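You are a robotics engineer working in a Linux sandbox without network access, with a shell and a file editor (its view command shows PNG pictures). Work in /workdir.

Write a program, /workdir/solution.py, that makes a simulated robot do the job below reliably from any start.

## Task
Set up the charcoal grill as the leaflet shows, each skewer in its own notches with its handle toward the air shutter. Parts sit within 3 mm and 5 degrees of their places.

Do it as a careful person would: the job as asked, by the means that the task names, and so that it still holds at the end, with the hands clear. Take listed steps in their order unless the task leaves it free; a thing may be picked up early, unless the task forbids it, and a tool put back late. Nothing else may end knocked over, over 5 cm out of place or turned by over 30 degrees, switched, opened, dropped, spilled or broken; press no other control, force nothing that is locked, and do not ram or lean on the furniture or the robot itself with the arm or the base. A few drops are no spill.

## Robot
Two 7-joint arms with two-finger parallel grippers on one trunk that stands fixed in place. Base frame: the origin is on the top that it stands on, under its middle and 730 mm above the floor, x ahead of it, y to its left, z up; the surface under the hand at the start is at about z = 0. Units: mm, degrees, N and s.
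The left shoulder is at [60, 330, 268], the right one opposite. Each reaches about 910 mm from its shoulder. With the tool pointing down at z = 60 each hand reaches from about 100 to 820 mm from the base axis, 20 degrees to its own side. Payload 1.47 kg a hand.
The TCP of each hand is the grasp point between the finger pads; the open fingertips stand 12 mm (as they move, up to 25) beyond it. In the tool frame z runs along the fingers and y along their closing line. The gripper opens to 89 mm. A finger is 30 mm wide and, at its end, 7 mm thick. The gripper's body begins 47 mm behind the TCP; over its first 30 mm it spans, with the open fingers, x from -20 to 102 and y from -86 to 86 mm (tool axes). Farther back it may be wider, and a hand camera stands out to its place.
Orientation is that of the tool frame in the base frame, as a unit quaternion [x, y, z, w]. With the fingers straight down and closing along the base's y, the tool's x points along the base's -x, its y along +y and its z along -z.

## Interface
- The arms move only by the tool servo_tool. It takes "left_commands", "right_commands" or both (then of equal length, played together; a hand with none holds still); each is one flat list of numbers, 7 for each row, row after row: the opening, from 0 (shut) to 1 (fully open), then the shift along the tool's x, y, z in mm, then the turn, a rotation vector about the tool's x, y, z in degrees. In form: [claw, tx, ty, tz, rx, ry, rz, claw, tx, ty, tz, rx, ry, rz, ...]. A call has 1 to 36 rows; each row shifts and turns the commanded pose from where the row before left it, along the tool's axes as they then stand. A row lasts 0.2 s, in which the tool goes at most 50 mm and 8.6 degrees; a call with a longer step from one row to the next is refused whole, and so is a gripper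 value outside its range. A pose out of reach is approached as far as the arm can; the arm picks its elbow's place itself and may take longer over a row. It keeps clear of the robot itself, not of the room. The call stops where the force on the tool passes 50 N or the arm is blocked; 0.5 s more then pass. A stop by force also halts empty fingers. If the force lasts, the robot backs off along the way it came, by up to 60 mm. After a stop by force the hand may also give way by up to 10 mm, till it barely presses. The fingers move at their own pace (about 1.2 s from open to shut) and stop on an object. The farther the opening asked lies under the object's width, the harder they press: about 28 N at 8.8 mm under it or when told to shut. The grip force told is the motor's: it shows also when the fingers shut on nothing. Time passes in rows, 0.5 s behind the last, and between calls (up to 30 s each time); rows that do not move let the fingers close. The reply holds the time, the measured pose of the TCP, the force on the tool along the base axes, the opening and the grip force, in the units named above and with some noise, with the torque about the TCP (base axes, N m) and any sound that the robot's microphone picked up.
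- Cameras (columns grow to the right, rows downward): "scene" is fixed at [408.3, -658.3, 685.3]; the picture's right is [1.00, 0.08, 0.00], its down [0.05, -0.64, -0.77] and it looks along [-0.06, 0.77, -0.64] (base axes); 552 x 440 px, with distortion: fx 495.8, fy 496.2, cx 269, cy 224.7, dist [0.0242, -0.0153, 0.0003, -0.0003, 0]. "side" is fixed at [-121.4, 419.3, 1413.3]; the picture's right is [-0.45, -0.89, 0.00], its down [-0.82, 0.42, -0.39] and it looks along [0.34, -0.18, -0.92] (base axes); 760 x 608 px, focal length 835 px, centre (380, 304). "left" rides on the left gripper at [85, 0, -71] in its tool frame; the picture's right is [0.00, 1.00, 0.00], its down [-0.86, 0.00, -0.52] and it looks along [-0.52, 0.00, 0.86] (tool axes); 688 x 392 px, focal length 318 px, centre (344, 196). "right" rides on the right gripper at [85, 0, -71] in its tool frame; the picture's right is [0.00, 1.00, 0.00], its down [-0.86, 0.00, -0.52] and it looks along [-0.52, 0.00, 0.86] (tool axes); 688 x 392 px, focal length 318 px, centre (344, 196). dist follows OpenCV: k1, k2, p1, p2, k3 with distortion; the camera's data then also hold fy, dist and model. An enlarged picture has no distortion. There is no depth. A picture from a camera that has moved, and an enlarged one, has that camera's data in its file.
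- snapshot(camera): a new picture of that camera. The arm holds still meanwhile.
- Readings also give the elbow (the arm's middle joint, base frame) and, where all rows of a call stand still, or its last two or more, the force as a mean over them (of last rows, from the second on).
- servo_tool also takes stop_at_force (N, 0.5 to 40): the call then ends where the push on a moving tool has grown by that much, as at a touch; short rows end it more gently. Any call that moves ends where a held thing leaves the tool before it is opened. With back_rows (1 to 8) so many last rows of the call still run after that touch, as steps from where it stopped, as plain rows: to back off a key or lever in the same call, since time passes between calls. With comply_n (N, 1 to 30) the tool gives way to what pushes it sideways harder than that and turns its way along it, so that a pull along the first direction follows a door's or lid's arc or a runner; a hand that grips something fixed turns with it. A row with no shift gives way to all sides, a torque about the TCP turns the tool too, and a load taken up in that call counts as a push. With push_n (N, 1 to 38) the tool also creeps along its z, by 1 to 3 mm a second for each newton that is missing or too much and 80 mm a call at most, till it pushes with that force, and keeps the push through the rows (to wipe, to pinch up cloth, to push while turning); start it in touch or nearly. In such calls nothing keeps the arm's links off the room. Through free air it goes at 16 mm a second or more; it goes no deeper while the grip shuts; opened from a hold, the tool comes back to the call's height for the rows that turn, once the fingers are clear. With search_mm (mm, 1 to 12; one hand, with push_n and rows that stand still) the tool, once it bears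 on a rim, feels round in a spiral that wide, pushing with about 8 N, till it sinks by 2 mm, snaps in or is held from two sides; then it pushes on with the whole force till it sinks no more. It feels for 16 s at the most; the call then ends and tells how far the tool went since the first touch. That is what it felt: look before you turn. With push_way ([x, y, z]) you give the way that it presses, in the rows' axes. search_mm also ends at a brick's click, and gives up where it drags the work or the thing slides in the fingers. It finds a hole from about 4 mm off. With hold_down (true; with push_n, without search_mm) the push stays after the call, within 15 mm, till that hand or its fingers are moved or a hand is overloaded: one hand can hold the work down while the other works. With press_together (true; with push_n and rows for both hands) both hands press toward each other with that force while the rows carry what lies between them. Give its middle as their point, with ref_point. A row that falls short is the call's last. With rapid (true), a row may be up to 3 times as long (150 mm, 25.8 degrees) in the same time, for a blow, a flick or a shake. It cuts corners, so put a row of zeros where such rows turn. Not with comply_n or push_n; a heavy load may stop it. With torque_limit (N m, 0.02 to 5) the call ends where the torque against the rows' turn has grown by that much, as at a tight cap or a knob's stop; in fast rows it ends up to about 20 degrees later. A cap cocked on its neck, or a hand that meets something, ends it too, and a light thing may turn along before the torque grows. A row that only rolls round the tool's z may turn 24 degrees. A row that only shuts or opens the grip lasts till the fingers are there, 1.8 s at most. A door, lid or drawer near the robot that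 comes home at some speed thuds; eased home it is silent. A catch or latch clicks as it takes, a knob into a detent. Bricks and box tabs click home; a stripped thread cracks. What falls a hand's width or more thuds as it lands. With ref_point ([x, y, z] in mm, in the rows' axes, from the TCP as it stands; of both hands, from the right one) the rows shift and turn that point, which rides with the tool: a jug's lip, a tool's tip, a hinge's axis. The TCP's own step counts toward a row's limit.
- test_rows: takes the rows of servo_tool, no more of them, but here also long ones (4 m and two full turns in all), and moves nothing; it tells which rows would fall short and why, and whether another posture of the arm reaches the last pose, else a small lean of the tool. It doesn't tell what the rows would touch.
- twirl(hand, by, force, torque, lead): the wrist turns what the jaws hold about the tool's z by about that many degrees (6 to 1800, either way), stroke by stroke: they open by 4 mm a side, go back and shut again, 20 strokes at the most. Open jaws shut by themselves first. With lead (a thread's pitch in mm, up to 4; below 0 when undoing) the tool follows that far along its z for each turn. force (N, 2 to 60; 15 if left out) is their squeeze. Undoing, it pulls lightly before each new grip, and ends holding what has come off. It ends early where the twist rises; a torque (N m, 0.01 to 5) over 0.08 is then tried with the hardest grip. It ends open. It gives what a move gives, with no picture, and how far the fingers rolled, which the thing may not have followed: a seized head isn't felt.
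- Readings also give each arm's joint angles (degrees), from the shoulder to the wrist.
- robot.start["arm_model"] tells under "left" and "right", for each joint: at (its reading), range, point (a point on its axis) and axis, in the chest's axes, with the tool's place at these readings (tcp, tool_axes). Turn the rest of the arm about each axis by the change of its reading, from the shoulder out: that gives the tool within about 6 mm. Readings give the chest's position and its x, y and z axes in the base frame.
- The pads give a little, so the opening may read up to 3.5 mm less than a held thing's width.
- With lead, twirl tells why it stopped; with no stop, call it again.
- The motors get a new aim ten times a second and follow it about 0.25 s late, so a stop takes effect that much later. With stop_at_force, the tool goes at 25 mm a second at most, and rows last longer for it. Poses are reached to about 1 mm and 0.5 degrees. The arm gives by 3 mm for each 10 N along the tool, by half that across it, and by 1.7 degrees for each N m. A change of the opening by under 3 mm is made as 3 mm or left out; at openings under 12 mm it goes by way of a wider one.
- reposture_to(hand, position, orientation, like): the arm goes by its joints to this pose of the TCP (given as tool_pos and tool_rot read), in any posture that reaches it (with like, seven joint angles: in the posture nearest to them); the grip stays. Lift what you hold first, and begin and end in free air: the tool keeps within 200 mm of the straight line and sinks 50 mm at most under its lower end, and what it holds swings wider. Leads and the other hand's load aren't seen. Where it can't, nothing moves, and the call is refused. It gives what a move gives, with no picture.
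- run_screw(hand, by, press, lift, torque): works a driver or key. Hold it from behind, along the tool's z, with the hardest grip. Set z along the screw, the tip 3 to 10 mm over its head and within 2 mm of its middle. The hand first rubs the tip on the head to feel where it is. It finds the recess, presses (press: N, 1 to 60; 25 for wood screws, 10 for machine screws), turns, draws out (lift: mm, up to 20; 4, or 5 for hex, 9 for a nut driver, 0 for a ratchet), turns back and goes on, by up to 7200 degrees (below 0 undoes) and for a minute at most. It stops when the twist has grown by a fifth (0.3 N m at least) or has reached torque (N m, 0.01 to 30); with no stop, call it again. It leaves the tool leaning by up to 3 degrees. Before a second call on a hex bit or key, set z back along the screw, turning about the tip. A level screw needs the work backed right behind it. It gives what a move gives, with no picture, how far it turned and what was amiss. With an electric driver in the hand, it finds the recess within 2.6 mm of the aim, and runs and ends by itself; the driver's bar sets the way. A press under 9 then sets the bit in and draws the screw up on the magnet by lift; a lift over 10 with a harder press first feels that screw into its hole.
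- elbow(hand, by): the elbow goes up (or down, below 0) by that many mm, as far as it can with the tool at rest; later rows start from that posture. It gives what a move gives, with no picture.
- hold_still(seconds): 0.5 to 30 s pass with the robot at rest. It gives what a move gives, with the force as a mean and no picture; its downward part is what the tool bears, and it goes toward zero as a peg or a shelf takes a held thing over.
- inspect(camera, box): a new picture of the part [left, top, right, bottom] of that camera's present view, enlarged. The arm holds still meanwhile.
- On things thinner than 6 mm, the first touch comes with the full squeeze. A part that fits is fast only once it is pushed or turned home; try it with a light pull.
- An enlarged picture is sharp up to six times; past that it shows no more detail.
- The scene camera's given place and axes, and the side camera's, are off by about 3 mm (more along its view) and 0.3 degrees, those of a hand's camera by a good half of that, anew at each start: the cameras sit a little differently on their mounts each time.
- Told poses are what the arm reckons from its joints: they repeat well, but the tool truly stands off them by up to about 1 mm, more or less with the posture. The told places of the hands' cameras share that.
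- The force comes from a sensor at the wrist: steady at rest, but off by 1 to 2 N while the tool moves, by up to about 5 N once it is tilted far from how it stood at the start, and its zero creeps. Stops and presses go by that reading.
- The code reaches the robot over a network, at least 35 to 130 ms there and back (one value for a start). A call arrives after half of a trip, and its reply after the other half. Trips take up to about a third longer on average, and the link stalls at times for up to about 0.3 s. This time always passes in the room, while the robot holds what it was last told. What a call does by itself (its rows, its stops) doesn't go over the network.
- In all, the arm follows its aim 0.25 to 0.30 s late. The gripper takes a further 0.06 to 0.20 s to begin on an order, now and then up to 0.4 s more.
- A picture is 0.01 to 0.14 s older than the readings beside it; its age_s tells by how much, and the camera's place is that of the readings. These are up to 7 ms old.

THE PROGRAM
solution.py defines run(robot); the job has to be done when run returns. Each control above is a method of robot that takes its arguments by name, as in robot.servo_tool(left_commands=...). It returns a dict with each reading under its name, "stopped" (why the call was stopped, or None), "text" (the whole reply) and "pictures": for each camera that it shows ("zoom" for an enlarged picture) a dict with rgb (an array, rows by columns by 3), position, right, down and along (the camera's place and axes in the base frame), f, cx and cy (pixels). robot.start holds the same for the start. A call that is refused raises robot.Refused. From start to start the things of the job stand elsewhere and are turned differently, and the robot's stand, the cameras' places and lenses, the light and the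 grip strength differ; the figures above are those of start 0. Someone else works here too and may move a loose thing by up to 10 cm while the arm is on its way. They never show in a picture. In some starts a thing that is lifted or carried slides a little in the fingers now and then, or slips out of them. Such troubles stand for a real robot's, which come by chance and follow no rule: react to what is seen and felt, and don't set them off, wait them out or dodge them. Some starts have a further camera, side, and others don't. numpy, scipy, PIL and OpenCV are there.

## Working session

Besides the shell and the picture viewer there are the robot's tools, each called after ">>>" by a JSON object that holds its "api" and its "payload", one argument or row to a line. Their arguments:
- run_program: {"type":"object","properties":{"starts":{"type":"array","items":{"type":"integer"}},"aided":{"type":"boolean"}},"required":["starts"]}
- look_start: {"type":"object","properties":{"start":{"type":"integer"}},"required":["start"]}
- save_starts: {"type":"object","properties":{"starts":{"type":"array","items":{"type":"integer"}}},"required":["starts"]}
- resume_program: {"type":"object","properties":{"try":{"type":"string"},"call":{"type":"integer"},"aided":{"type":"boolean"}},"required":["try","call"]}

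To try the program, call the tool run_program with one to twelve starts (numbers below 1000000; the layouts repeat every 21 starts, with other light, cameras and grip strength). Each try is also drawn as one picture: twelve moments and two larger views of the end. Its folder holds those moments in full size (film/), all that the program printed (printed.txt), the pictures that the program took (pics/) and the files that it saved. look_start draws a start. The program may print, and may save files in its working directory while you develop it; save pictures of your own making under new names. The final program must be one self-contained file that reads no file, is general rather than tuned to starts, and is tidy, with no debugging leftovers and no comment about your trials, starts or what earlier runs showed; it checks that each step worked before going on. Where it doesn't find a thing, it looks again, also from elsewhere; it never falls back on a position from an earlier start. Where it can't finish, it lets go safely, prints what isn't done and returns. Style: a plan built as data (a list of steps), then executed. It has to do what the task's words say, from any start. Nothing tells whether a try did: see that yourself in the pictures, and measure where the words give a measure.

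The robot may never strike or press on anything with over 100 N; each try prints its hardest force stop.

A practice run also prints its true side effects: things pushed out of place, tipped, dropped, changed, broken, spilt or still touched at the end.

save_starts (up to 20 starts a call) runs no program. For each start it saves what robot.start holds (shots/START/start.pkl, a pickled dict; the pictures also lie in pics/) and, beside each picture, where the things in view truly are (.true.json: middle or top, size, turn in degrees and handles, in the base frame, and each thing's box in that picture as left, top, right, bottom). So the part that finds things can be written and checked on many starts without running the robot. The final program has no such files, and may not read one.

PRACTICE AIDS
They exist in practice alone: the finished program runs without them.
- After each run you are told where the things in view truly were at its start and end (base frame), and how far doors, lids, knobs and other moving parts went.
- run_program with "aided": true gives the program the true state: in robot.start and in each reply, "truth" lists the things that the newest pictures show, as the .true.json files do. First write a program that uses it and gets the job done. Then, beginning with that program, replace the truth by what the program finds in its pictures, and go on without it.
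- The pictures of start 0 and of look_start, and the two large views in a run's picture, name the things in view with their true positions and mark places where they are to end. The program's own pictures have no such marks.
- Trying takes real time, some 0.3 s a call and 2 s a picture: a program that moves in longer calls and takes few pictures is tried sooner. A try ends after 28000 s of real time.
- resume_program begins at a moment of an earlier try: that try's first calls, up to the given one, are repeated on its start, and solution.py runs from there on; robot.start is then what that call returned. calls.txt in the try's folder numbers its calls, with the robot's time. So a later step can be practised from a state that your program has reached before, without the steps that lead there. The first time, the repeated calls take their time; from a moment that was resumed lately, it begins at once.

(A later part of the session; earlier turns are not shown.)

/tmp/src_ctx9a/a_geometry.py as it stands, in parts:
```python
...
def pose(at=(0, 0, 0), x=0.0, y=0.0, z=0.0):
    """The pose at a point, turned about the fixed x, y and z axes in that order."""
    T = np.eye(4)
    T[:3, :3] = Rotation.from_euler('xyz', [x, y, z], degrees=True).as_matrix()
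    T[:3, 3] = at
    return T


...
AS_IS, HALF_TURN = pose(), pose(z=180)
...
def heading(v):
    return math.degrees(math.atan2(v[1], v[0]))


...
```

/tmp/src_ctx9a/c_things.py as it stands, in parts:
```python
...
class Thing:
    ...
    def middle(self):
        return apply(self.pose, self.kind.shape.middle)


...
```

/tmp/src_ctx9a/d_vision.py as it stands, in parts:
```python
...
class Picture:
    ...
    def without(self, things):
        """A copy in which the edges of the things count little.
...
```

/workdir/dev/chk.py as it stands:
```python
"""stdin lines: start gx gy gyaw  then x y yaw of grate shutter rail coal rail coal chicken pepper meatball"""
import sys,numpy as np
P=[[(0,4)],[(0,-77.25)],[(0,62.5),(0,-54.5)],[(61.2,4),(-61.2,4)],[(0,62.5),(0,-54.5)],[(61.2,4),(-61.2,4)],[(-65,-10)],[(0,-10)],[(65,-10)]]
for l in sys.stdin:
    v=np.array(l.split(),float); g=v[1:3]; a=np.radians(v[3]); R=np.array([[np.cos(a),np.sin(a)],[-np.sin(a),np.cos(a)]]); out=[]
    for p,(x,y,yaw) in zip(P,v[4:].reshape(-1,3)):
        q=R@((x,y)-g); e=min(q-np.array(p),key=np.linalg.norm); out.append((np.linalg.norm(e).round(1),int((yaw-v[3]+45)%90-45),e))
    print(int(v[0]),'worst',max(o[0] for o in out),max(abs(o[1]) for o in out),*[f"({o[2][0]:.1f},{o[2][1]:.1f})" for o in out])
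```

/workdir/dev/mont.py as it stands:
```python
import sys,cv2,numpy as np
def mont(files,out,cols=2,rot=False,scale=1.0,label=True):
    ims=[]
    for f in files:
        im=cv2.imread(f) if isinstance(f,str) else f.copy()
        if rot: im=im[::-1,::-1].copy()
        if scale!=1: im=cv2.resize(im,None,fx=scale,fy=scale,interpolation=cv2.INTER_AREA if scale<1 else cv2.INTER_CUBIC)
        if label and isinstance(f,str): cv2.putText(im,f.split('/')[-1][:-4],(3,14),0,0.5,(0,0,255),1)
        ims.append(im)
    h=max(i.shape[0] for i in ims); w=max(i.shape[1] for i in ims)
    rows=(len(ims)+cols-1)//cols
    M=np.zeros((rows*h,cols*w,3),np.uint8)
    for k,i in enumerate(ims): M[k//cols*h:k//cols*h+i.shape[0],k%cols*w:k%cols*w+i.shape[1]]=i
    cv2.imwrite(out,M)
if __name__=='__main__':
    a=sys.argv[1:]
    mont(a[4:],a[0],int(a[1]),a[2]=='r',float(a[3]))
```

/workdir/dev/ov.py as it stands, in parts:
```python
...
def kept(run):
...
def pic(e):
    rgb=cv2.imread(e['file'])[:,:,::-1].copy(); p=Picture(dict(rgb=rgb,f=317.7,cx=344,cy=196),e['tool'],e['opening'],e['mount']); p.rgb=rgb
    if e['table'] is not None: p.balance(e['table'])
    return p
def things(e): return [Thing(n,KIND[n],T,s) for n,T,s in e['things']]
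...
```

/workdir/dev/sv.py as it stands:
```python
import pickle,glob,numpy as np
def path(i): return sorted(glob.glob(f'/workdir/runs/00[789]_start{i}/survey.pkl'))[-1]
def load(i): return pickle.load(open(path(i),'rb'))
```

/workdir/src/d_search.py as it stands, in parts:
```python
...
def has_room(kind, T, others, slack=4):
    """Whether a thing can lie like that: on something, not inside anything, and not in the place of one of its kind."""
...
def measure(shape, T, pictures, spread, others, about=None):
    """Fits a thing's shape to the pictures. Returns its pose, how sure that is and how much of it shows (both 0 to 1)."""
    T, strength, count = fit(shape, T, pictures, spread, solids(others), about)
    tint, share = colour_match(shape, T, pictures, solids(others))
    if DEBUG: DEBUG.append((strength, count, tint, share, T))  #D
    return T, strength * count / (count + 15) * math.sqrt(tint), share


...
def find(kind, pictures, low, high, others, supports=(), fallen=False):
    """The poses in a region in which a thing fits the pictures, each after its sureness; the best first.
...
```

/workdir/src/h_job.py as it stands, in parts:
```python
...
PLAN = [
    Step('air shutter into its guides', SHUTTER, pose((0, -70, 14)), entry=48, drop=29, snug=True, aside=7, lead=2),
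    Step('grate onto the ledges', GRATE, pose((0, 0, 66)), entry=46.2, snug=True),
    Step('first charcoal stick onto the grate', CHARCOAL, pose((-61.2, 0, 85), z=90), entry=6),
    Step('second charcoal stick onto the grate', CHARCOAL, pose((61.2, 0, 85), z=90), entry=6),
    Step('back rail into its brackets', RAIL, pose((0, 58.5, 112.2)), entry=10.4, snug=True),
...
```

```bash
cd /workdir && cat > /tmp/l059.txt <<'E'
160 263 246 -84 268 246 -84 186 239 -84 326 252 -84 260 308 -85 209 241 96 273 186 -84 247 309 -85 254 245 -85 259 180 -84
161 275 257 -90 280 256 -90 197 257 -90 337 256 -90 278 317 90 220 256 -90 279 194 90 264 321 -90 264 256 -90 265 191 -90
162 325 191 173 324 187 -7 333 268 173 330 245 -6 384 180 -7 317 129 174 263 194 -7 390 193 173 325 200 173 257 180 -6
163 291 -177 -95 296 -177 85 214 -171 -95 237 -173 85 291 -237 85 354 -182 -95 300 -117 -95 288 -112 -94 280 -177 -95 276 -241 -94
164 247 142 -77 252 144 102 171 124 -77 194 130 -78 237 202 -78 308 156 -77 264 83 102 223 203 -78 238 140 -78 251 76 -77
165 257 177 178 257 173 -2 260 255 178 259 232 -2 195 175 -2 256 114 -2 318 172 178 323 185 179 257 187 178 192 188 178
166 331 199 -5 332 202 -5 325 121 -5 326 145 -5 270 208 -5 336 261 -5 392 198 -5 265 194 -5 330 189 -5 395 183 -5
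167 340 152 89 335 151 89 417 151 89 277 153 -91 336 213 -91 395 151 -91 335 90 -91 350 87 89 349 152 178 351 216 89
168 278 135 -97 282 134 83 200 144 -97 340 127 -97 289 196 83 224 142 -97 274 74 -97 276 200 -97 267 136 -97 261 71 -97
169 324 239 -97 329 239 83 246 248 -97 386 232 -97 321 178 -97 270 245 -97 335 300 83 321 305 -97 313 240 -97 307 176 -97
170 249 237 -77 253 237 -77 173 219 -77 196 224 103 239 297 -77 310 251 -77 267 179 103 226 298 -76 241 234 -77 254 170 -77
171 291 243 -94 297 243 86 214 249 -94 354 239 -94 300 303 -94 237 247 86 291 182 -94 286 308 -94 281 244 -94 278 180 -94
E
cat /tmp/l059.txt >> dev/ends.txt; python3 dev/chk.py < /tmp/l059.txt; grep -n "meatball" runs/059_start162/log.txt | sed -E 's/ +/ /g' | cut -c1-170; tail -32 runs/059_start162/log.txt | grep -v "still" | sed -E 's/ +/ /g' | cut -c1-170
```

```text
160 worst 1.1 1 (0.5,1.0) (-1.1,-0.1) (0.6,0.8) (-0.8,-0.5) (-0.7,0.3) (-0.5,-0.3) (0.7,0.7) (0.1,0.9) (0.2,-0.9)
161 worst 1.8 0 (1.0,1.0) (-0.0,-0.8) (1.0,-0.5) (1.2,-1.0) (1.0,-0.5) (1.8,-0.0) (1.0,-1.0) (1.0,-1.0) (1.0,-0.0)
162 worst 29.2 1 (0.5,0.1) (1.4,-0.2) (1.6,0.3) (1.3,-0.3) (0.4,0.0) (0.7,0.6) (0.7,0.1) (1.1,1.1) (1.2,29.2)
163 worst 1.9 1 (-0.4,1.0) (0.7,0.0) (0.7,0.4) (-1.4,1.2) (-0.5,0.7) (0.6,-0.3) (0.5,1.3) (1.0,-1.0) (0.1,0.6)
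164 worst 1.6 1 (-0.8,1.3) (0.4,-0.9) (-0.2,0.2) (0.5,-0.2) (0.1,0.1) (0.1,-0.7) (0.2,0.3) (-0.1,0.8) (0.2,-0.9)
165 worst 1.3 1 (-0.1,-0.0) (-0.3,-0.8) (-0.1,-0.5) (0.7,0.2) (-1.2,0.5) (0.1,-1.1) (-0.7,-0.3) (0.3,0.0) (0.3,1.3)
166 worst 1.3 0 (0.7,-0.9) (0.8,-1.0) (-0.3,0.3) (-0.4,-0.4) (-0.4,-0.3) (-0.3,0.3) (-0.3,-0.7) (-0.1,-0.0) (0.2,-0.4)
167 worst 1.5 1 (-1.1,1.0) (0.3,0.2) (-0.1,0.5) (-0.3,1.1) (-0.0,-0.5) (-0.9,-0.1) (0.2,-1.1) (0.2,1.0) (-0.8,0.1)
168 worst 1.4 0 (0.5,0.1) (0.6,-1.3) (0.4,0.0) (-0.7,-0.5) (-0.4,0.0) (-0.2,-0.5) (0.7,0.1) (0.3,-1.0) (0.6,0.9)
169 worst 1.4 0 (-0.6,1.0) (0.6,-1.3) (-0.6,-0.1) (-0.3,0.5) (0.6,0.2) (-0.7,-0.5) (-0.1,-1.0) (0.3,-1.0) (-0.4,0.8)
170 worst 1.9 1 (0.9,-0.1) (0.4,-0.9) (0.7,-0.1) (0.5,-0.2) (0.1,0.1) (-0.6,0.5) (0.4,1.3) (1.1,1.5) (1.4,-0.2)
171 worst 2.0 0 (-0.4,2.0) (-0.6,0.0) (-0.4,0.6) (0.7,0.8) (-0.2,0.4) (-0.3,0.3) (0.5,0.5) (-0.3,-0.0) (-1.2,1.4)
10:[58 97s] seen meatball skewer [ 247.4 -306.3 13.8] 82.4 up [ 0. -0. 1.] 0.28
168:[527 900s] seen meatball skewer [ 248.2 -306.5 12.9] 82.1 up [-0. -0. 1.] 0.33
169:[527 900s] choose meatball skewer right 7 0 cost 0.4 pick [1.4 0.2] put [0. 0.]
189:[611 1008s] TROUBLE the meatball skewer slipped out of the fingers
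191:[635 1044s] seen meatball skewer [257.8 192.9 129. ] -6.5 up [-0. -0. 1.] 0.18
192:[635 1044s] choose meatball skewer left 0 0 cost 0.0 pick [0. 1.] put [0. 1.]
214:[735 1174s] PLACED meatball skewer into the right notches [ 0.33 0.93 -0.99 0.11 -0.04 0.14] 0.2 True
[635 1044s] choose meatball skewer left 0 0 cost 0.0 pick [0. 1.] put [0. 1.]
[639 1059s] from above [-0.04 -0.09 -0.09 0.77 0. -0.04]
[643 1065s] before grasp [ 0.28 -0.36 0.05 -0.51 0. 0.1 ] 0.24
[648 1071s] at grasp [ 0.31 -0.03 0.47 0.02 0.2 0.19] [-0.6 0.2 -0.6]
[654 1077s] squeeze [0.4, 0.0, 0.3, 0.2, 0.2] 24.8
[661 1085s] squeeze [0.0, 0.2, 0.2, 0.1, 0.1] 24.8
[668 1092s] squeeze [0.2, 0.8, 0.7, 0.8, 0.9] 24.4
[675 1100s] squeeze [1.3, 1.7, 1.2, 1.3, 1.4] 23.6
[681 1108s] squeeze [0.3, 0.7, 0.8, 1.1, 0.4] 23.6
[687 1115s] squeeze [0.8, 0.8, 1.1, 1.3, 1.4] 23.6
[688 1115s] in hand [-0.35 0.02 0.38] [0.3 0.07 0.11] 0.22 0.22 [ 0. 0.2 -1. ]
[694 1121s] squeeze [1.0, 1.3, 0.7, 0.5, 1.0] 23.6
[702 1134s] squeeze [0.5, 1.0, 0.7, 1.3, 1.0] 23.6
[703 1134s] in hand [-0.36 0.03 0.35] [0.3 0.07 0.11] 0.2 0.2 [-0.6 0.3 -1. ]
[703 1134s] grill [0.41 0.14 0.02 0.04 0.01 0.05] 0.24
[710 1144s] squeeze [1.3, 1.3, 0.8, 1.4, 0.6] 23.6
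[711 1144s] in hand [-0.74 -0.32 0.56] [0.3 0.07 0.11] 0.21 0.21 [-0.4 0.2 -0.8]
[711 1144s] grill [-0.09 -0.14 0.03 0.07 -0.01 -0.05] 0.21
[720 1154s] squeeze [1.4, 0.4, 1.1, 1.2, 1.3] 23.6
[720 1154s] entry [-0.21 0.45 -0.4 -0.01 0.15 -0.1 ] [-0.5 0.1 -1. ] [-0.02 -0.08 0.02]
[726 1162s] squeeze [1.3, 1.6, 0.6, 1.2, 0.9] 23.6
[726 1162s] lowered [ 0.02 0.44 -0.41 -0.07 -0.26 -0.1 ] [-0.1 0.1 0.5] [-0.05 -0.07 0.03]
[735 1174s] PLACED meatball skewer into the right notches [ 0.33 0.93 -0.99 0.11 -0.04 0.14] 0.2 True
[735 1174s] cpu 119.5
```

View /workdir/runs/059_start162/film.png

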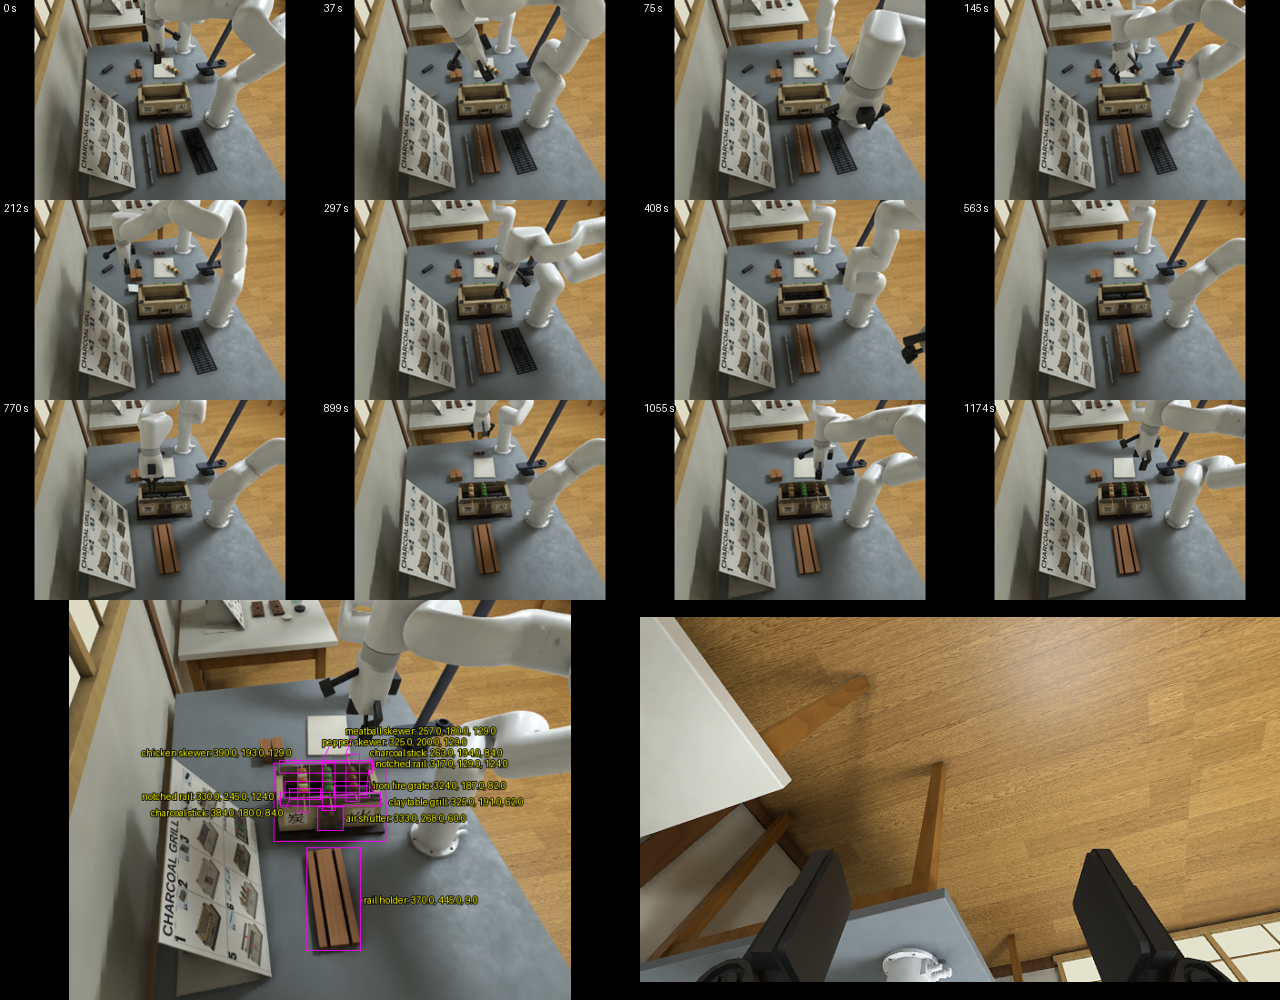

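```bash
cd /workdir && sed -n 168,192p runs/059_start162/log.txt | sed -E 's/ +/ /g' | cut -c1-170; cat dev/ov.py; cat dev/hooks.py; grep snapshot runs/059_start162/calls.txt | tail -14
```

```text
[527 900s] seen meatball skewer [ 248.2 -306.5 12.9] 82.1 up [-0. -0. 1.] 0.33
[527 900s] choose meatball skewer right 7 0 cost 0.4 pick [1.4 0.2] put [0. 0.]
[530 907s] from above [ 0.02 -0.18 -0.04 -0.16 -0. -0.08]
[534 915s] before grasp [ 0.13 0.23 0.08 0.47 -0. 0.03] 0.24
[536 919s] at grasp [ 0.25 0.01 -0.06 -0.48 0. -0.11] [0.1 0.4 0.3]
[542 925s] squeeze [0.7, 0.0, 0.4, 0.4, 0.6] 24.8
[549 933s] squeeze [0.0, 0.0, 0.1, 0.1, 0.0] 24.8
[556 941s] squeeze [0.7, 1.2, 1.1, 0.9, 0.7] 24.4
[562 949s] squeeze [0.6, 1.3, 1.1, 1.1, 1.4] 24.4
[564 950s] in hand [-0.12 -0.21 -0.14] [0.36 0.01 0. ] 0.14 0.14 [0.4 0.2 0. ]
[572 962s] squeeze [1.0, 1.0, 0.7, 0.6, 0.4] 24.0
[579 971s] squeeze [0.5, 0.0, 0.6, 1.4, 0.8] 24.0
[580 971s] in hand [-0.36 -1.43 -2.38] [0.36 0.01 0. ] 0.16 0.19 [ 0. -0.2 0.2]
[580 971s] grill [ 0.38 0.28 0.21 0.01 0.01 -0.03] 0.19
[586 982s] squeeze [0.1, 0.5, 0.1, 0.3, 0.7] 24.0
[592 988s] squeeze [0.6, 0.1, 0.5, 0.9, 0.2] 24.0
[593 988s] in hand [-1.11 -1.14 -0.76] [ 0. -1.41 -2.37] 0.08 0.16 [-0.2 0. 0.2]
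[593 988s] grill [-0.23 0.17 -0.01 0. 0.01 -0.15] 0.16
[599 995s] squeeze [0.3, 1.1, 0.7, 0.6, 1.4] 24.4
[605 1002s] squeeze [0.7, 0.3, 0.8, 0.8, 1.2] 24.4
[611 1008s] squeeze [0.1, 0.1, 0.1, 0.1, 0.1] 24.0
[611 1008s] TROUBLE the meatball skewer slipped out of the fingers
[629 1036s] dropped in? [ 0.84 2.23 -0.69 -0.04 -0.1 -0.11] 0.37
[635 1044s] seen meatball skewer [257.8 192.9 129. ] -6.5 up [-0. -0. 1.] 0.18
[635 1044s] choose meatball skewer left 0 0 cost 0.0 pick [0. 1.] put [0. 1.]
from lib import *
import glob
KIND={n:k for n,k,_ in SCENE}
def kept(run):
    f=open(f'/workdir/runs/{run}/kept.pkl','rb'); out=[]
    while True:
        try: out.append(pickle.load(f))
        except EOFError: break
    files=sorted(x for x in glob.glob(f'/workdir/runs/{run}/pics/*.png') if not x.split('/')[-1].startswith('000'))
    files.sort(key=lambda x:int(x.split('/')[-1].split('_')[0]))
    for e,x in zip(out,files[max(len(files)-len(out),0):]): e['file']=x
    for e in out:
        if e['table'] is None: e['table'],e['mount']=next(((o['table'],o['mount']) for o in out if o['hand']==e['hand'] and o['table'] is not None),(None,CAMERA))
    return out
def pic(e):
    rgb=cv2.imread(e['file'])[:,:,::-1].copy(); p=Picture(dict(rgb=rgb,f=317.7,cx=344,cy=196),e['tool'],e['opening'],e['mount']); p.rgb=rgb
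    if e['table'] is not None: p.balance(e['table'])
    return p
def things(e): return [Thing(n,KIND[n],T,s) for n,T,s in e['things']]
def draw(e,on=True,zoom=1):
    p=pic(e); th=things(e); im=(255*(p.rgb[:,:,::-1]/255.)**.7).astype(np.uint8)
    if zoom!=1: im=cv2.resize(im,None,fx=zoom,fy=zoom,interpolation=cv2.INTER_CUBIC)
    for t in th if on else ():
        tr=Traces(p,t.kind.shape,t.pose,solids(o for o in th if o is not t),2)
        if not len(tr.index): continue
        _,v,w=tr.nearest(.4); P=(tr.pixels+.5)*zoom-.5
        for a,n,vv in zip(P,tr.normals,v):
            tt=n[::-1]*[1,-1]*1.2; cv2.line(im,tuple(((a-tt)*16).astype(int)),tuple(((a+tt)*16).astype(int)),(0,255,0) if vv>.2 else (0,0,255),1,cv2.LINE_AA,4)
    cv2.putText(im,str(e['call']),(3,14),0,.5,(0,0,255),1); return im
if __name__=='__main__':
    ims=[]
    for a in sys.argv[1:]:
        if '_' in a: K=kept(a)
        else: ims.append(draw(min(K,key=lambda e:abs(e['call']-int(a.rstrip('n')))),not a.endswith('n')))
    mont(ims,'v/a.png',2)


import pickle, time, traceback, sys
np.set_printoptions(precision=2, suppress=True, linewidth=220)
DEBUG = None
LOG = open('log.txt', 'w'); KEPT = []; STATE = dict(clock=0, truth={}, calls=0, cpu=time.process_time())
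def note(*a):
    print(f"[{STATE['calls']} {STATE['clock']:.0f}s]", *[round(float(x), 2) if isinstance(x, (float, np.floating)) else x for x in a], file=LOG, flush=True)
def trace(body, control, arguments, reply):
    STATE['clock'] = reply['clock']; STATE['calls'] += 1
    if reply['stopped'] and 'stop_at_force' not in arguments: note('STOPPED', control, reply['stopped'])
    with open('replies.txt', 'a') as f: print(STATE['calls'], control, {k: (len(v) // 7, np.round(v[:7], 2).tolist()) if 'commands' in k else v for k, v in arguments.items() if k not in ('like', 'position', 'orientation')}, reply['text'].replace('\n', ' | '), file=f)
def keep(eyes, hand, picture):
    STATE['calls'] += 1
    with open('kept.pkl', 'ab') as f:
        pickle.dump(dict(call=STATE['calls'], hand=hand.name, tool=picture.tool, opening=hand.opening, mount=hand.mount, table=hand.table_colour, joints=[h.joints for h in eyes.body.hands],
                         load=hand.load and eyes.things.index(hand.load), bounds=(eyes.low,eyes.high), walls=eyes.body.walls, things=[(t.name, t.pose, t.seated) for t in eyes.things]), f)
def landed(hand, before, goal, stopped, options):
    with open('landed.pkl', 'ab') as f: pickle.dump((STATE['calls'], hand.name, before, goal, hand.tool, stopped, options), f)
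def report(thing, sureness):
    note('seen', thing.name, thing.pose[:3, 3].round(1), round(heading(thing.pose[:, 0]), 1), 'up', thing.pose[2, :3], sureness)
_run = run
def run(robot):
    try: _run(robot)
    except Exception:
        print(traceback.format_exc()[-700:]); note(traceback.format_exc())
    note('cpu', time.process_time() - STATE['cpu'])
564 950.0 s snapshot
580 971.5 s snapshot
593 988.5 s snapshot
626 1031.8 s snapshot
629 1036.5 s snapshot
632 1039.7 s snapshot
635 1044.5 s snapshot
639 1058.9 s snapshot
643 1064.7 s snapshot
688 1114.9 s snapshot
703 1133.6 s snapshot
711 1144.5 s snapshot
732 1169.3 s snapshot
735 1173.5 s snapshot
```

```bash
cd /workdir && dev/py dev/ov.py 059_start162 626n 629n 632n 635n 732n 735n
```

```text
(no output)
```

View /workdir/v/a.png

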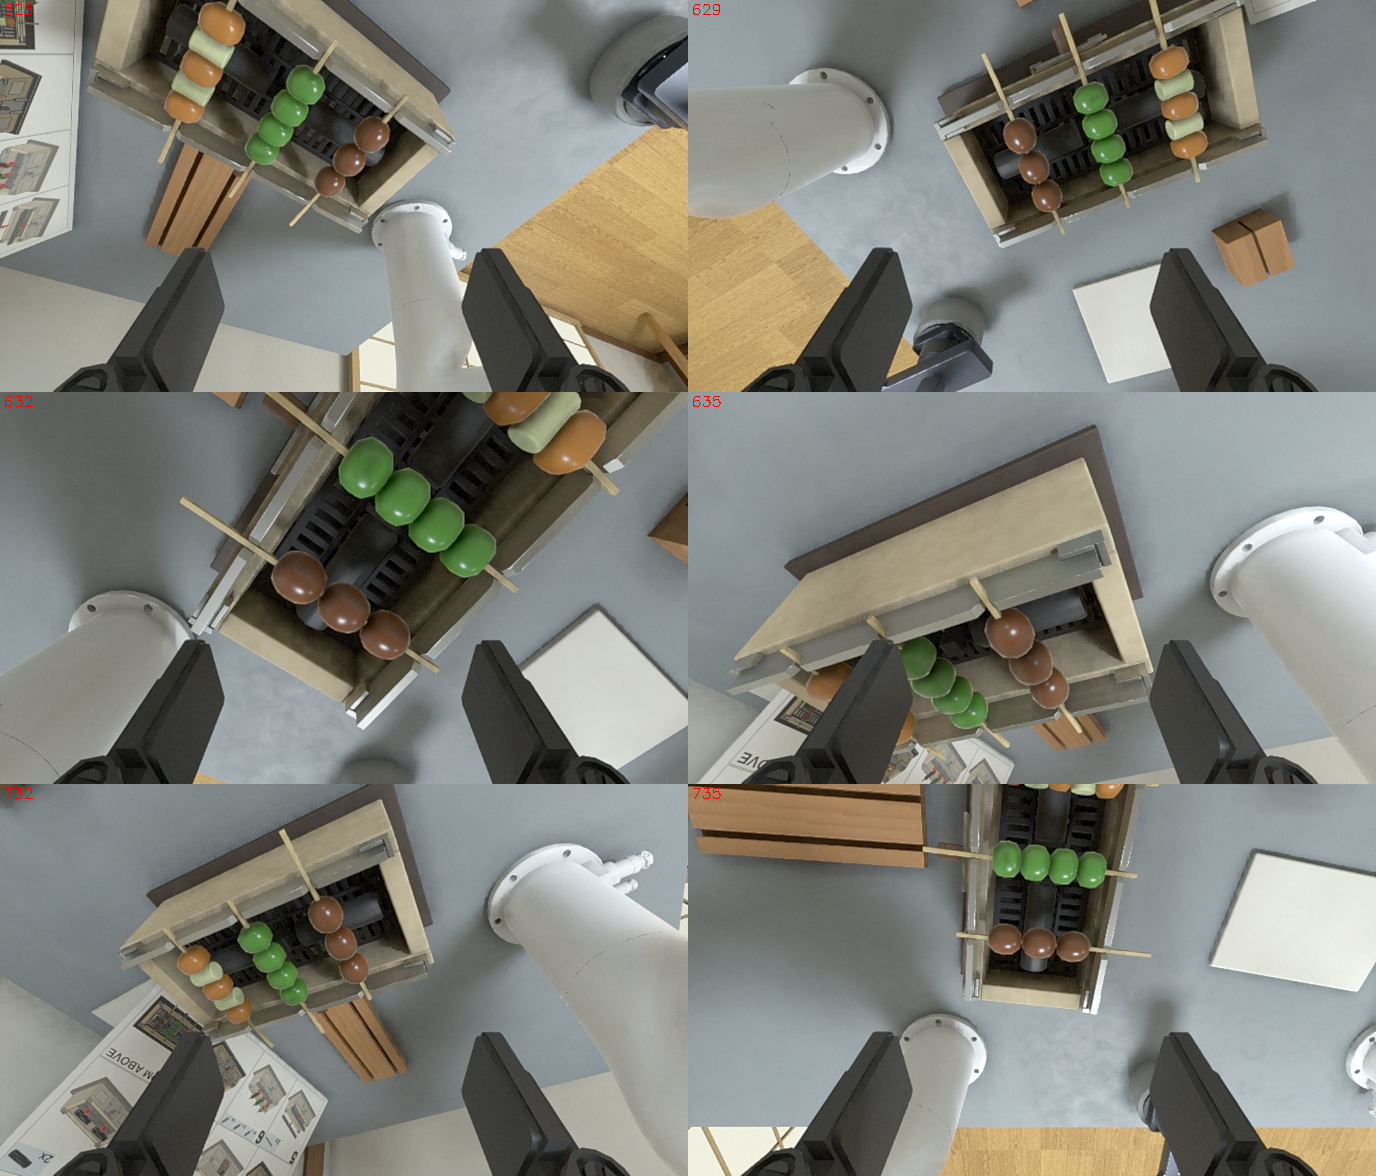

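```bash
cd /workdir && cat dev/lib.py | head -30; cat > dev/t_rev.py <<'E'
from ov import *
import lib
K=kept('059_start162'); E={e['call']:e for e in K}
def show(tag,s,T): print(tag,round(s,3),T[:3,3].round(1),round(heading(T[:,0]),1),T[2,:3].round(2))
for calls in ((632,635),(732,735),(626,629)):
    e=E[calls[-1]]; th=things(e); P=[pic(E[c]) for c in calls]; t=th[8]; others=[o for o in th if o is not t]
    print(calls,'thought',t.pose[:3,3].round(1),heading(t.pose[:,0]))
    place=th[0].pose@PLAN[-1].place
    for tag,pp in (('plain',P),('without',[p.without(others) for p in P])):
        for T0 in (place,place@HALF_TURN):
            T,s,sh=measure(t.kind.shape,T0,pp,(2,2,2,1,1,1),others); show(tag,s,T); print('    room',has_room(t.kind,T,others,8),sh)
    t.fallen=True
    pp=[p.without(others) for p in P]
    reach=40+t.kind.radius; m=t.middle[:2]
    for s,T in find(t.kind,pp,m-reach,m+reach,others,others,True)[:8]: show('find',s,T)
E
dev/py dev/t_rev.py
```

```text
import sys,os; sys.path.insert(0,'/workdir/dev')
for _f in ('a_geometry','b_shapes','c_arm','c_things','d_vision','d_search','f_body','g_scene','h_job'):
    _p=os.environ.get('SRC','/workdir/src')+f'/{_f}.py'
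    if os.path.exists(_p): exec(compile(open(_p).read(),_p,'exec'))
import sv,pickle,time
from mont import mont
np.set_printoptions(precision=2,suppress=True,linewidth=200)
DEBUG=None
def note(*a): print(*a)
def trace(*a): pass
def landed(*a): pass
def keep(*a): pass
def report(t,s): print('seen',t.name,t.pose[:3,3],round(heading(t.pose[:,0]),1),round(s,2))
def pictures(d,mounts=None,tags=None):
    out=[]
    for h in ('left','right'):
        ps=[]
        for e in d['log']:
            if e['hand']==h and (tags is None or e['tag'] in tags or e['tag']=='overview'):
                p=Picture(e['shot'],e['tool'],e['opening'],mounts[h] if mounts else CAMERA); p.tag=e['tag']; p.hand=h; p.rgb=e['shot']['rgb']; p.truth=e['truth'] or []; p.opening=e['opening']; ps.append(p)
        t=table_colour([p for p in ps if p.tag=='overview'])
        for p in ps: p.balance(t)
        out+=[p for p in ps if tags is None or p.tag in tags]
    return out
def overlay(p,items,zoom=1,screens=(),crop=None,fingers=True):
    im=(255*(p.rgb[:,:,::-1]/255.)**.7).astype(np.uint8)
    if zoom!=1: im=cv2.resize(im,None,fx=zoom,fy=zoom,interpolation=cv2.INTER_CUBIC)
    allp=[]
    for shape,T in items:
        t=Traces(p,shape,T,screens,2)
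(632, 635) thought [259.1 200.7  13. ] 0.0
plain 0.387 [257.8 193.  129. ] 173.5 [ 0. -0.  1.]
    room True 1.0
plain 0.223 [257.8 193.  129. ] -6.5 [-0. -0.  1.]
    room True 1.0
without 0.301 [257.8 193.  129. ] 173.4 [ 0. -0.  1.]
    room True 1.0
without 0.181 [257.8 193.1 128.9] -6.5 [-0. -0.  1.]
    room True 1.0
find 0.183 [257.8 192.9 129. ] -6.5 [-0. -0.  1.]
find 0.156 [259.2 193.  132.9] 174.4 [0.   0.05 1.  ]
find 0.156 [259.2 193.  132.9] 174.4 [0.   0.05 1.  ]
find 0.134 [260.1 193.9 135.2] 174.9 [0.   0.07 1.  ]
find 0.061 [254.6 206.3 138.7] -11.0 [-0.   -0.14  0.99]
find 0.061 [254.6 206.3 138.7] -11.0 [-0.   -0.14  0.99]
find 0.052 [253.8 201.8 139.3] -11.1 [-0.   -0.14  0.99]
find 0.039 [250.1 170.3 139.1] -20.9 [ 0.01 -0.41  0.91]
(732, 735) thought [258.4 194.5 130. ] 173.28156418149237
plain 0.204 [258.5 194.  128.5] 173.6 [0. 0. 1.]
    room True 1.0
plain 0.383 [258.5 194.1 128.5] -6.4 [-0. -0.  1.]
    room True 1.0
without 0.139 [258.5 194.  128.6] 173.5 [ 0. -0.  1.]
    room True 1.0
without 0.285 [258.5 194.1 128.6] -6.4 [-0.  0.  1.]
    room True 1.0
find 0.283 [258.5 194.1 128.4] -6.3 [-0.  0.  1.]
find 0.142 [258.5 193.8 128.9] 173.6 [ 0. -0.  1.]
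find 0.138 [258.5 194.1 128.4] 173.5 [ 0. -0.  1.]
find 0.138 [258.5 194.1 128.4] 173.5 [ 0. -0.  1.]
find 0.132 [256.5 191.1 134. ] -5.1 [-0.    0.07  1.  ]
find 0.132 [256.5 191.1 134. ] -5.1 [-0.    0.07  1.  ]
find 0.127 [256.2 190.7 135.3] -4.9 [-0.    0.08  1.  ]
find 0.069 [259.7 167.  144.4] 176.0 [0.   0.16 0.99]
(626, 629) thought [259.1 200.7  13. ] 0.0
plain 0.373 [257.6 192.5 128.8] 173.3 [ 0. -0.  1.]
    room True 1.0
plain 0.212 [257.6 192.5 128.7] -6.6 [-0. -0.  1.]
    room True 1.0
without 0.3 [257.7 192.7 129.2] 173.3 [ 0. -0.  1.]
    room True 1.0
without 0.155 [257.6 192.6 129. ] -6.7 [-0. -0.  1.]
    room True 1.0
find 0.205 [258.3 193.2 134.6] 173.7 [-0.    0.07  1.  ]
find 0.205 [258.3 193.2 134.6] 173.7 [-0.    0.07  1.  ]
find 0.198 [258.6 193.6 136.4] 173.8 [-0.    0.08  1.  ]
find 0.162 [257.7 192.3 129.4] -6.1 [ 0.   -0.04  1.  ]
find 0.162 [257.7 192.3 129.4] -6.1 [ 0.   -0.04  1.  ]
find 0.162 [257.7 192.5 129.3] -6.3 [ 0.   -0.03  1.  ]
find 0.114 [259.4 191.2 133.4] -4.7 [ 0.   -0.08  1.  ]
find 0.086 [262.7 220.3 142.9] -7.5 [0.   0.14 0.99]
```

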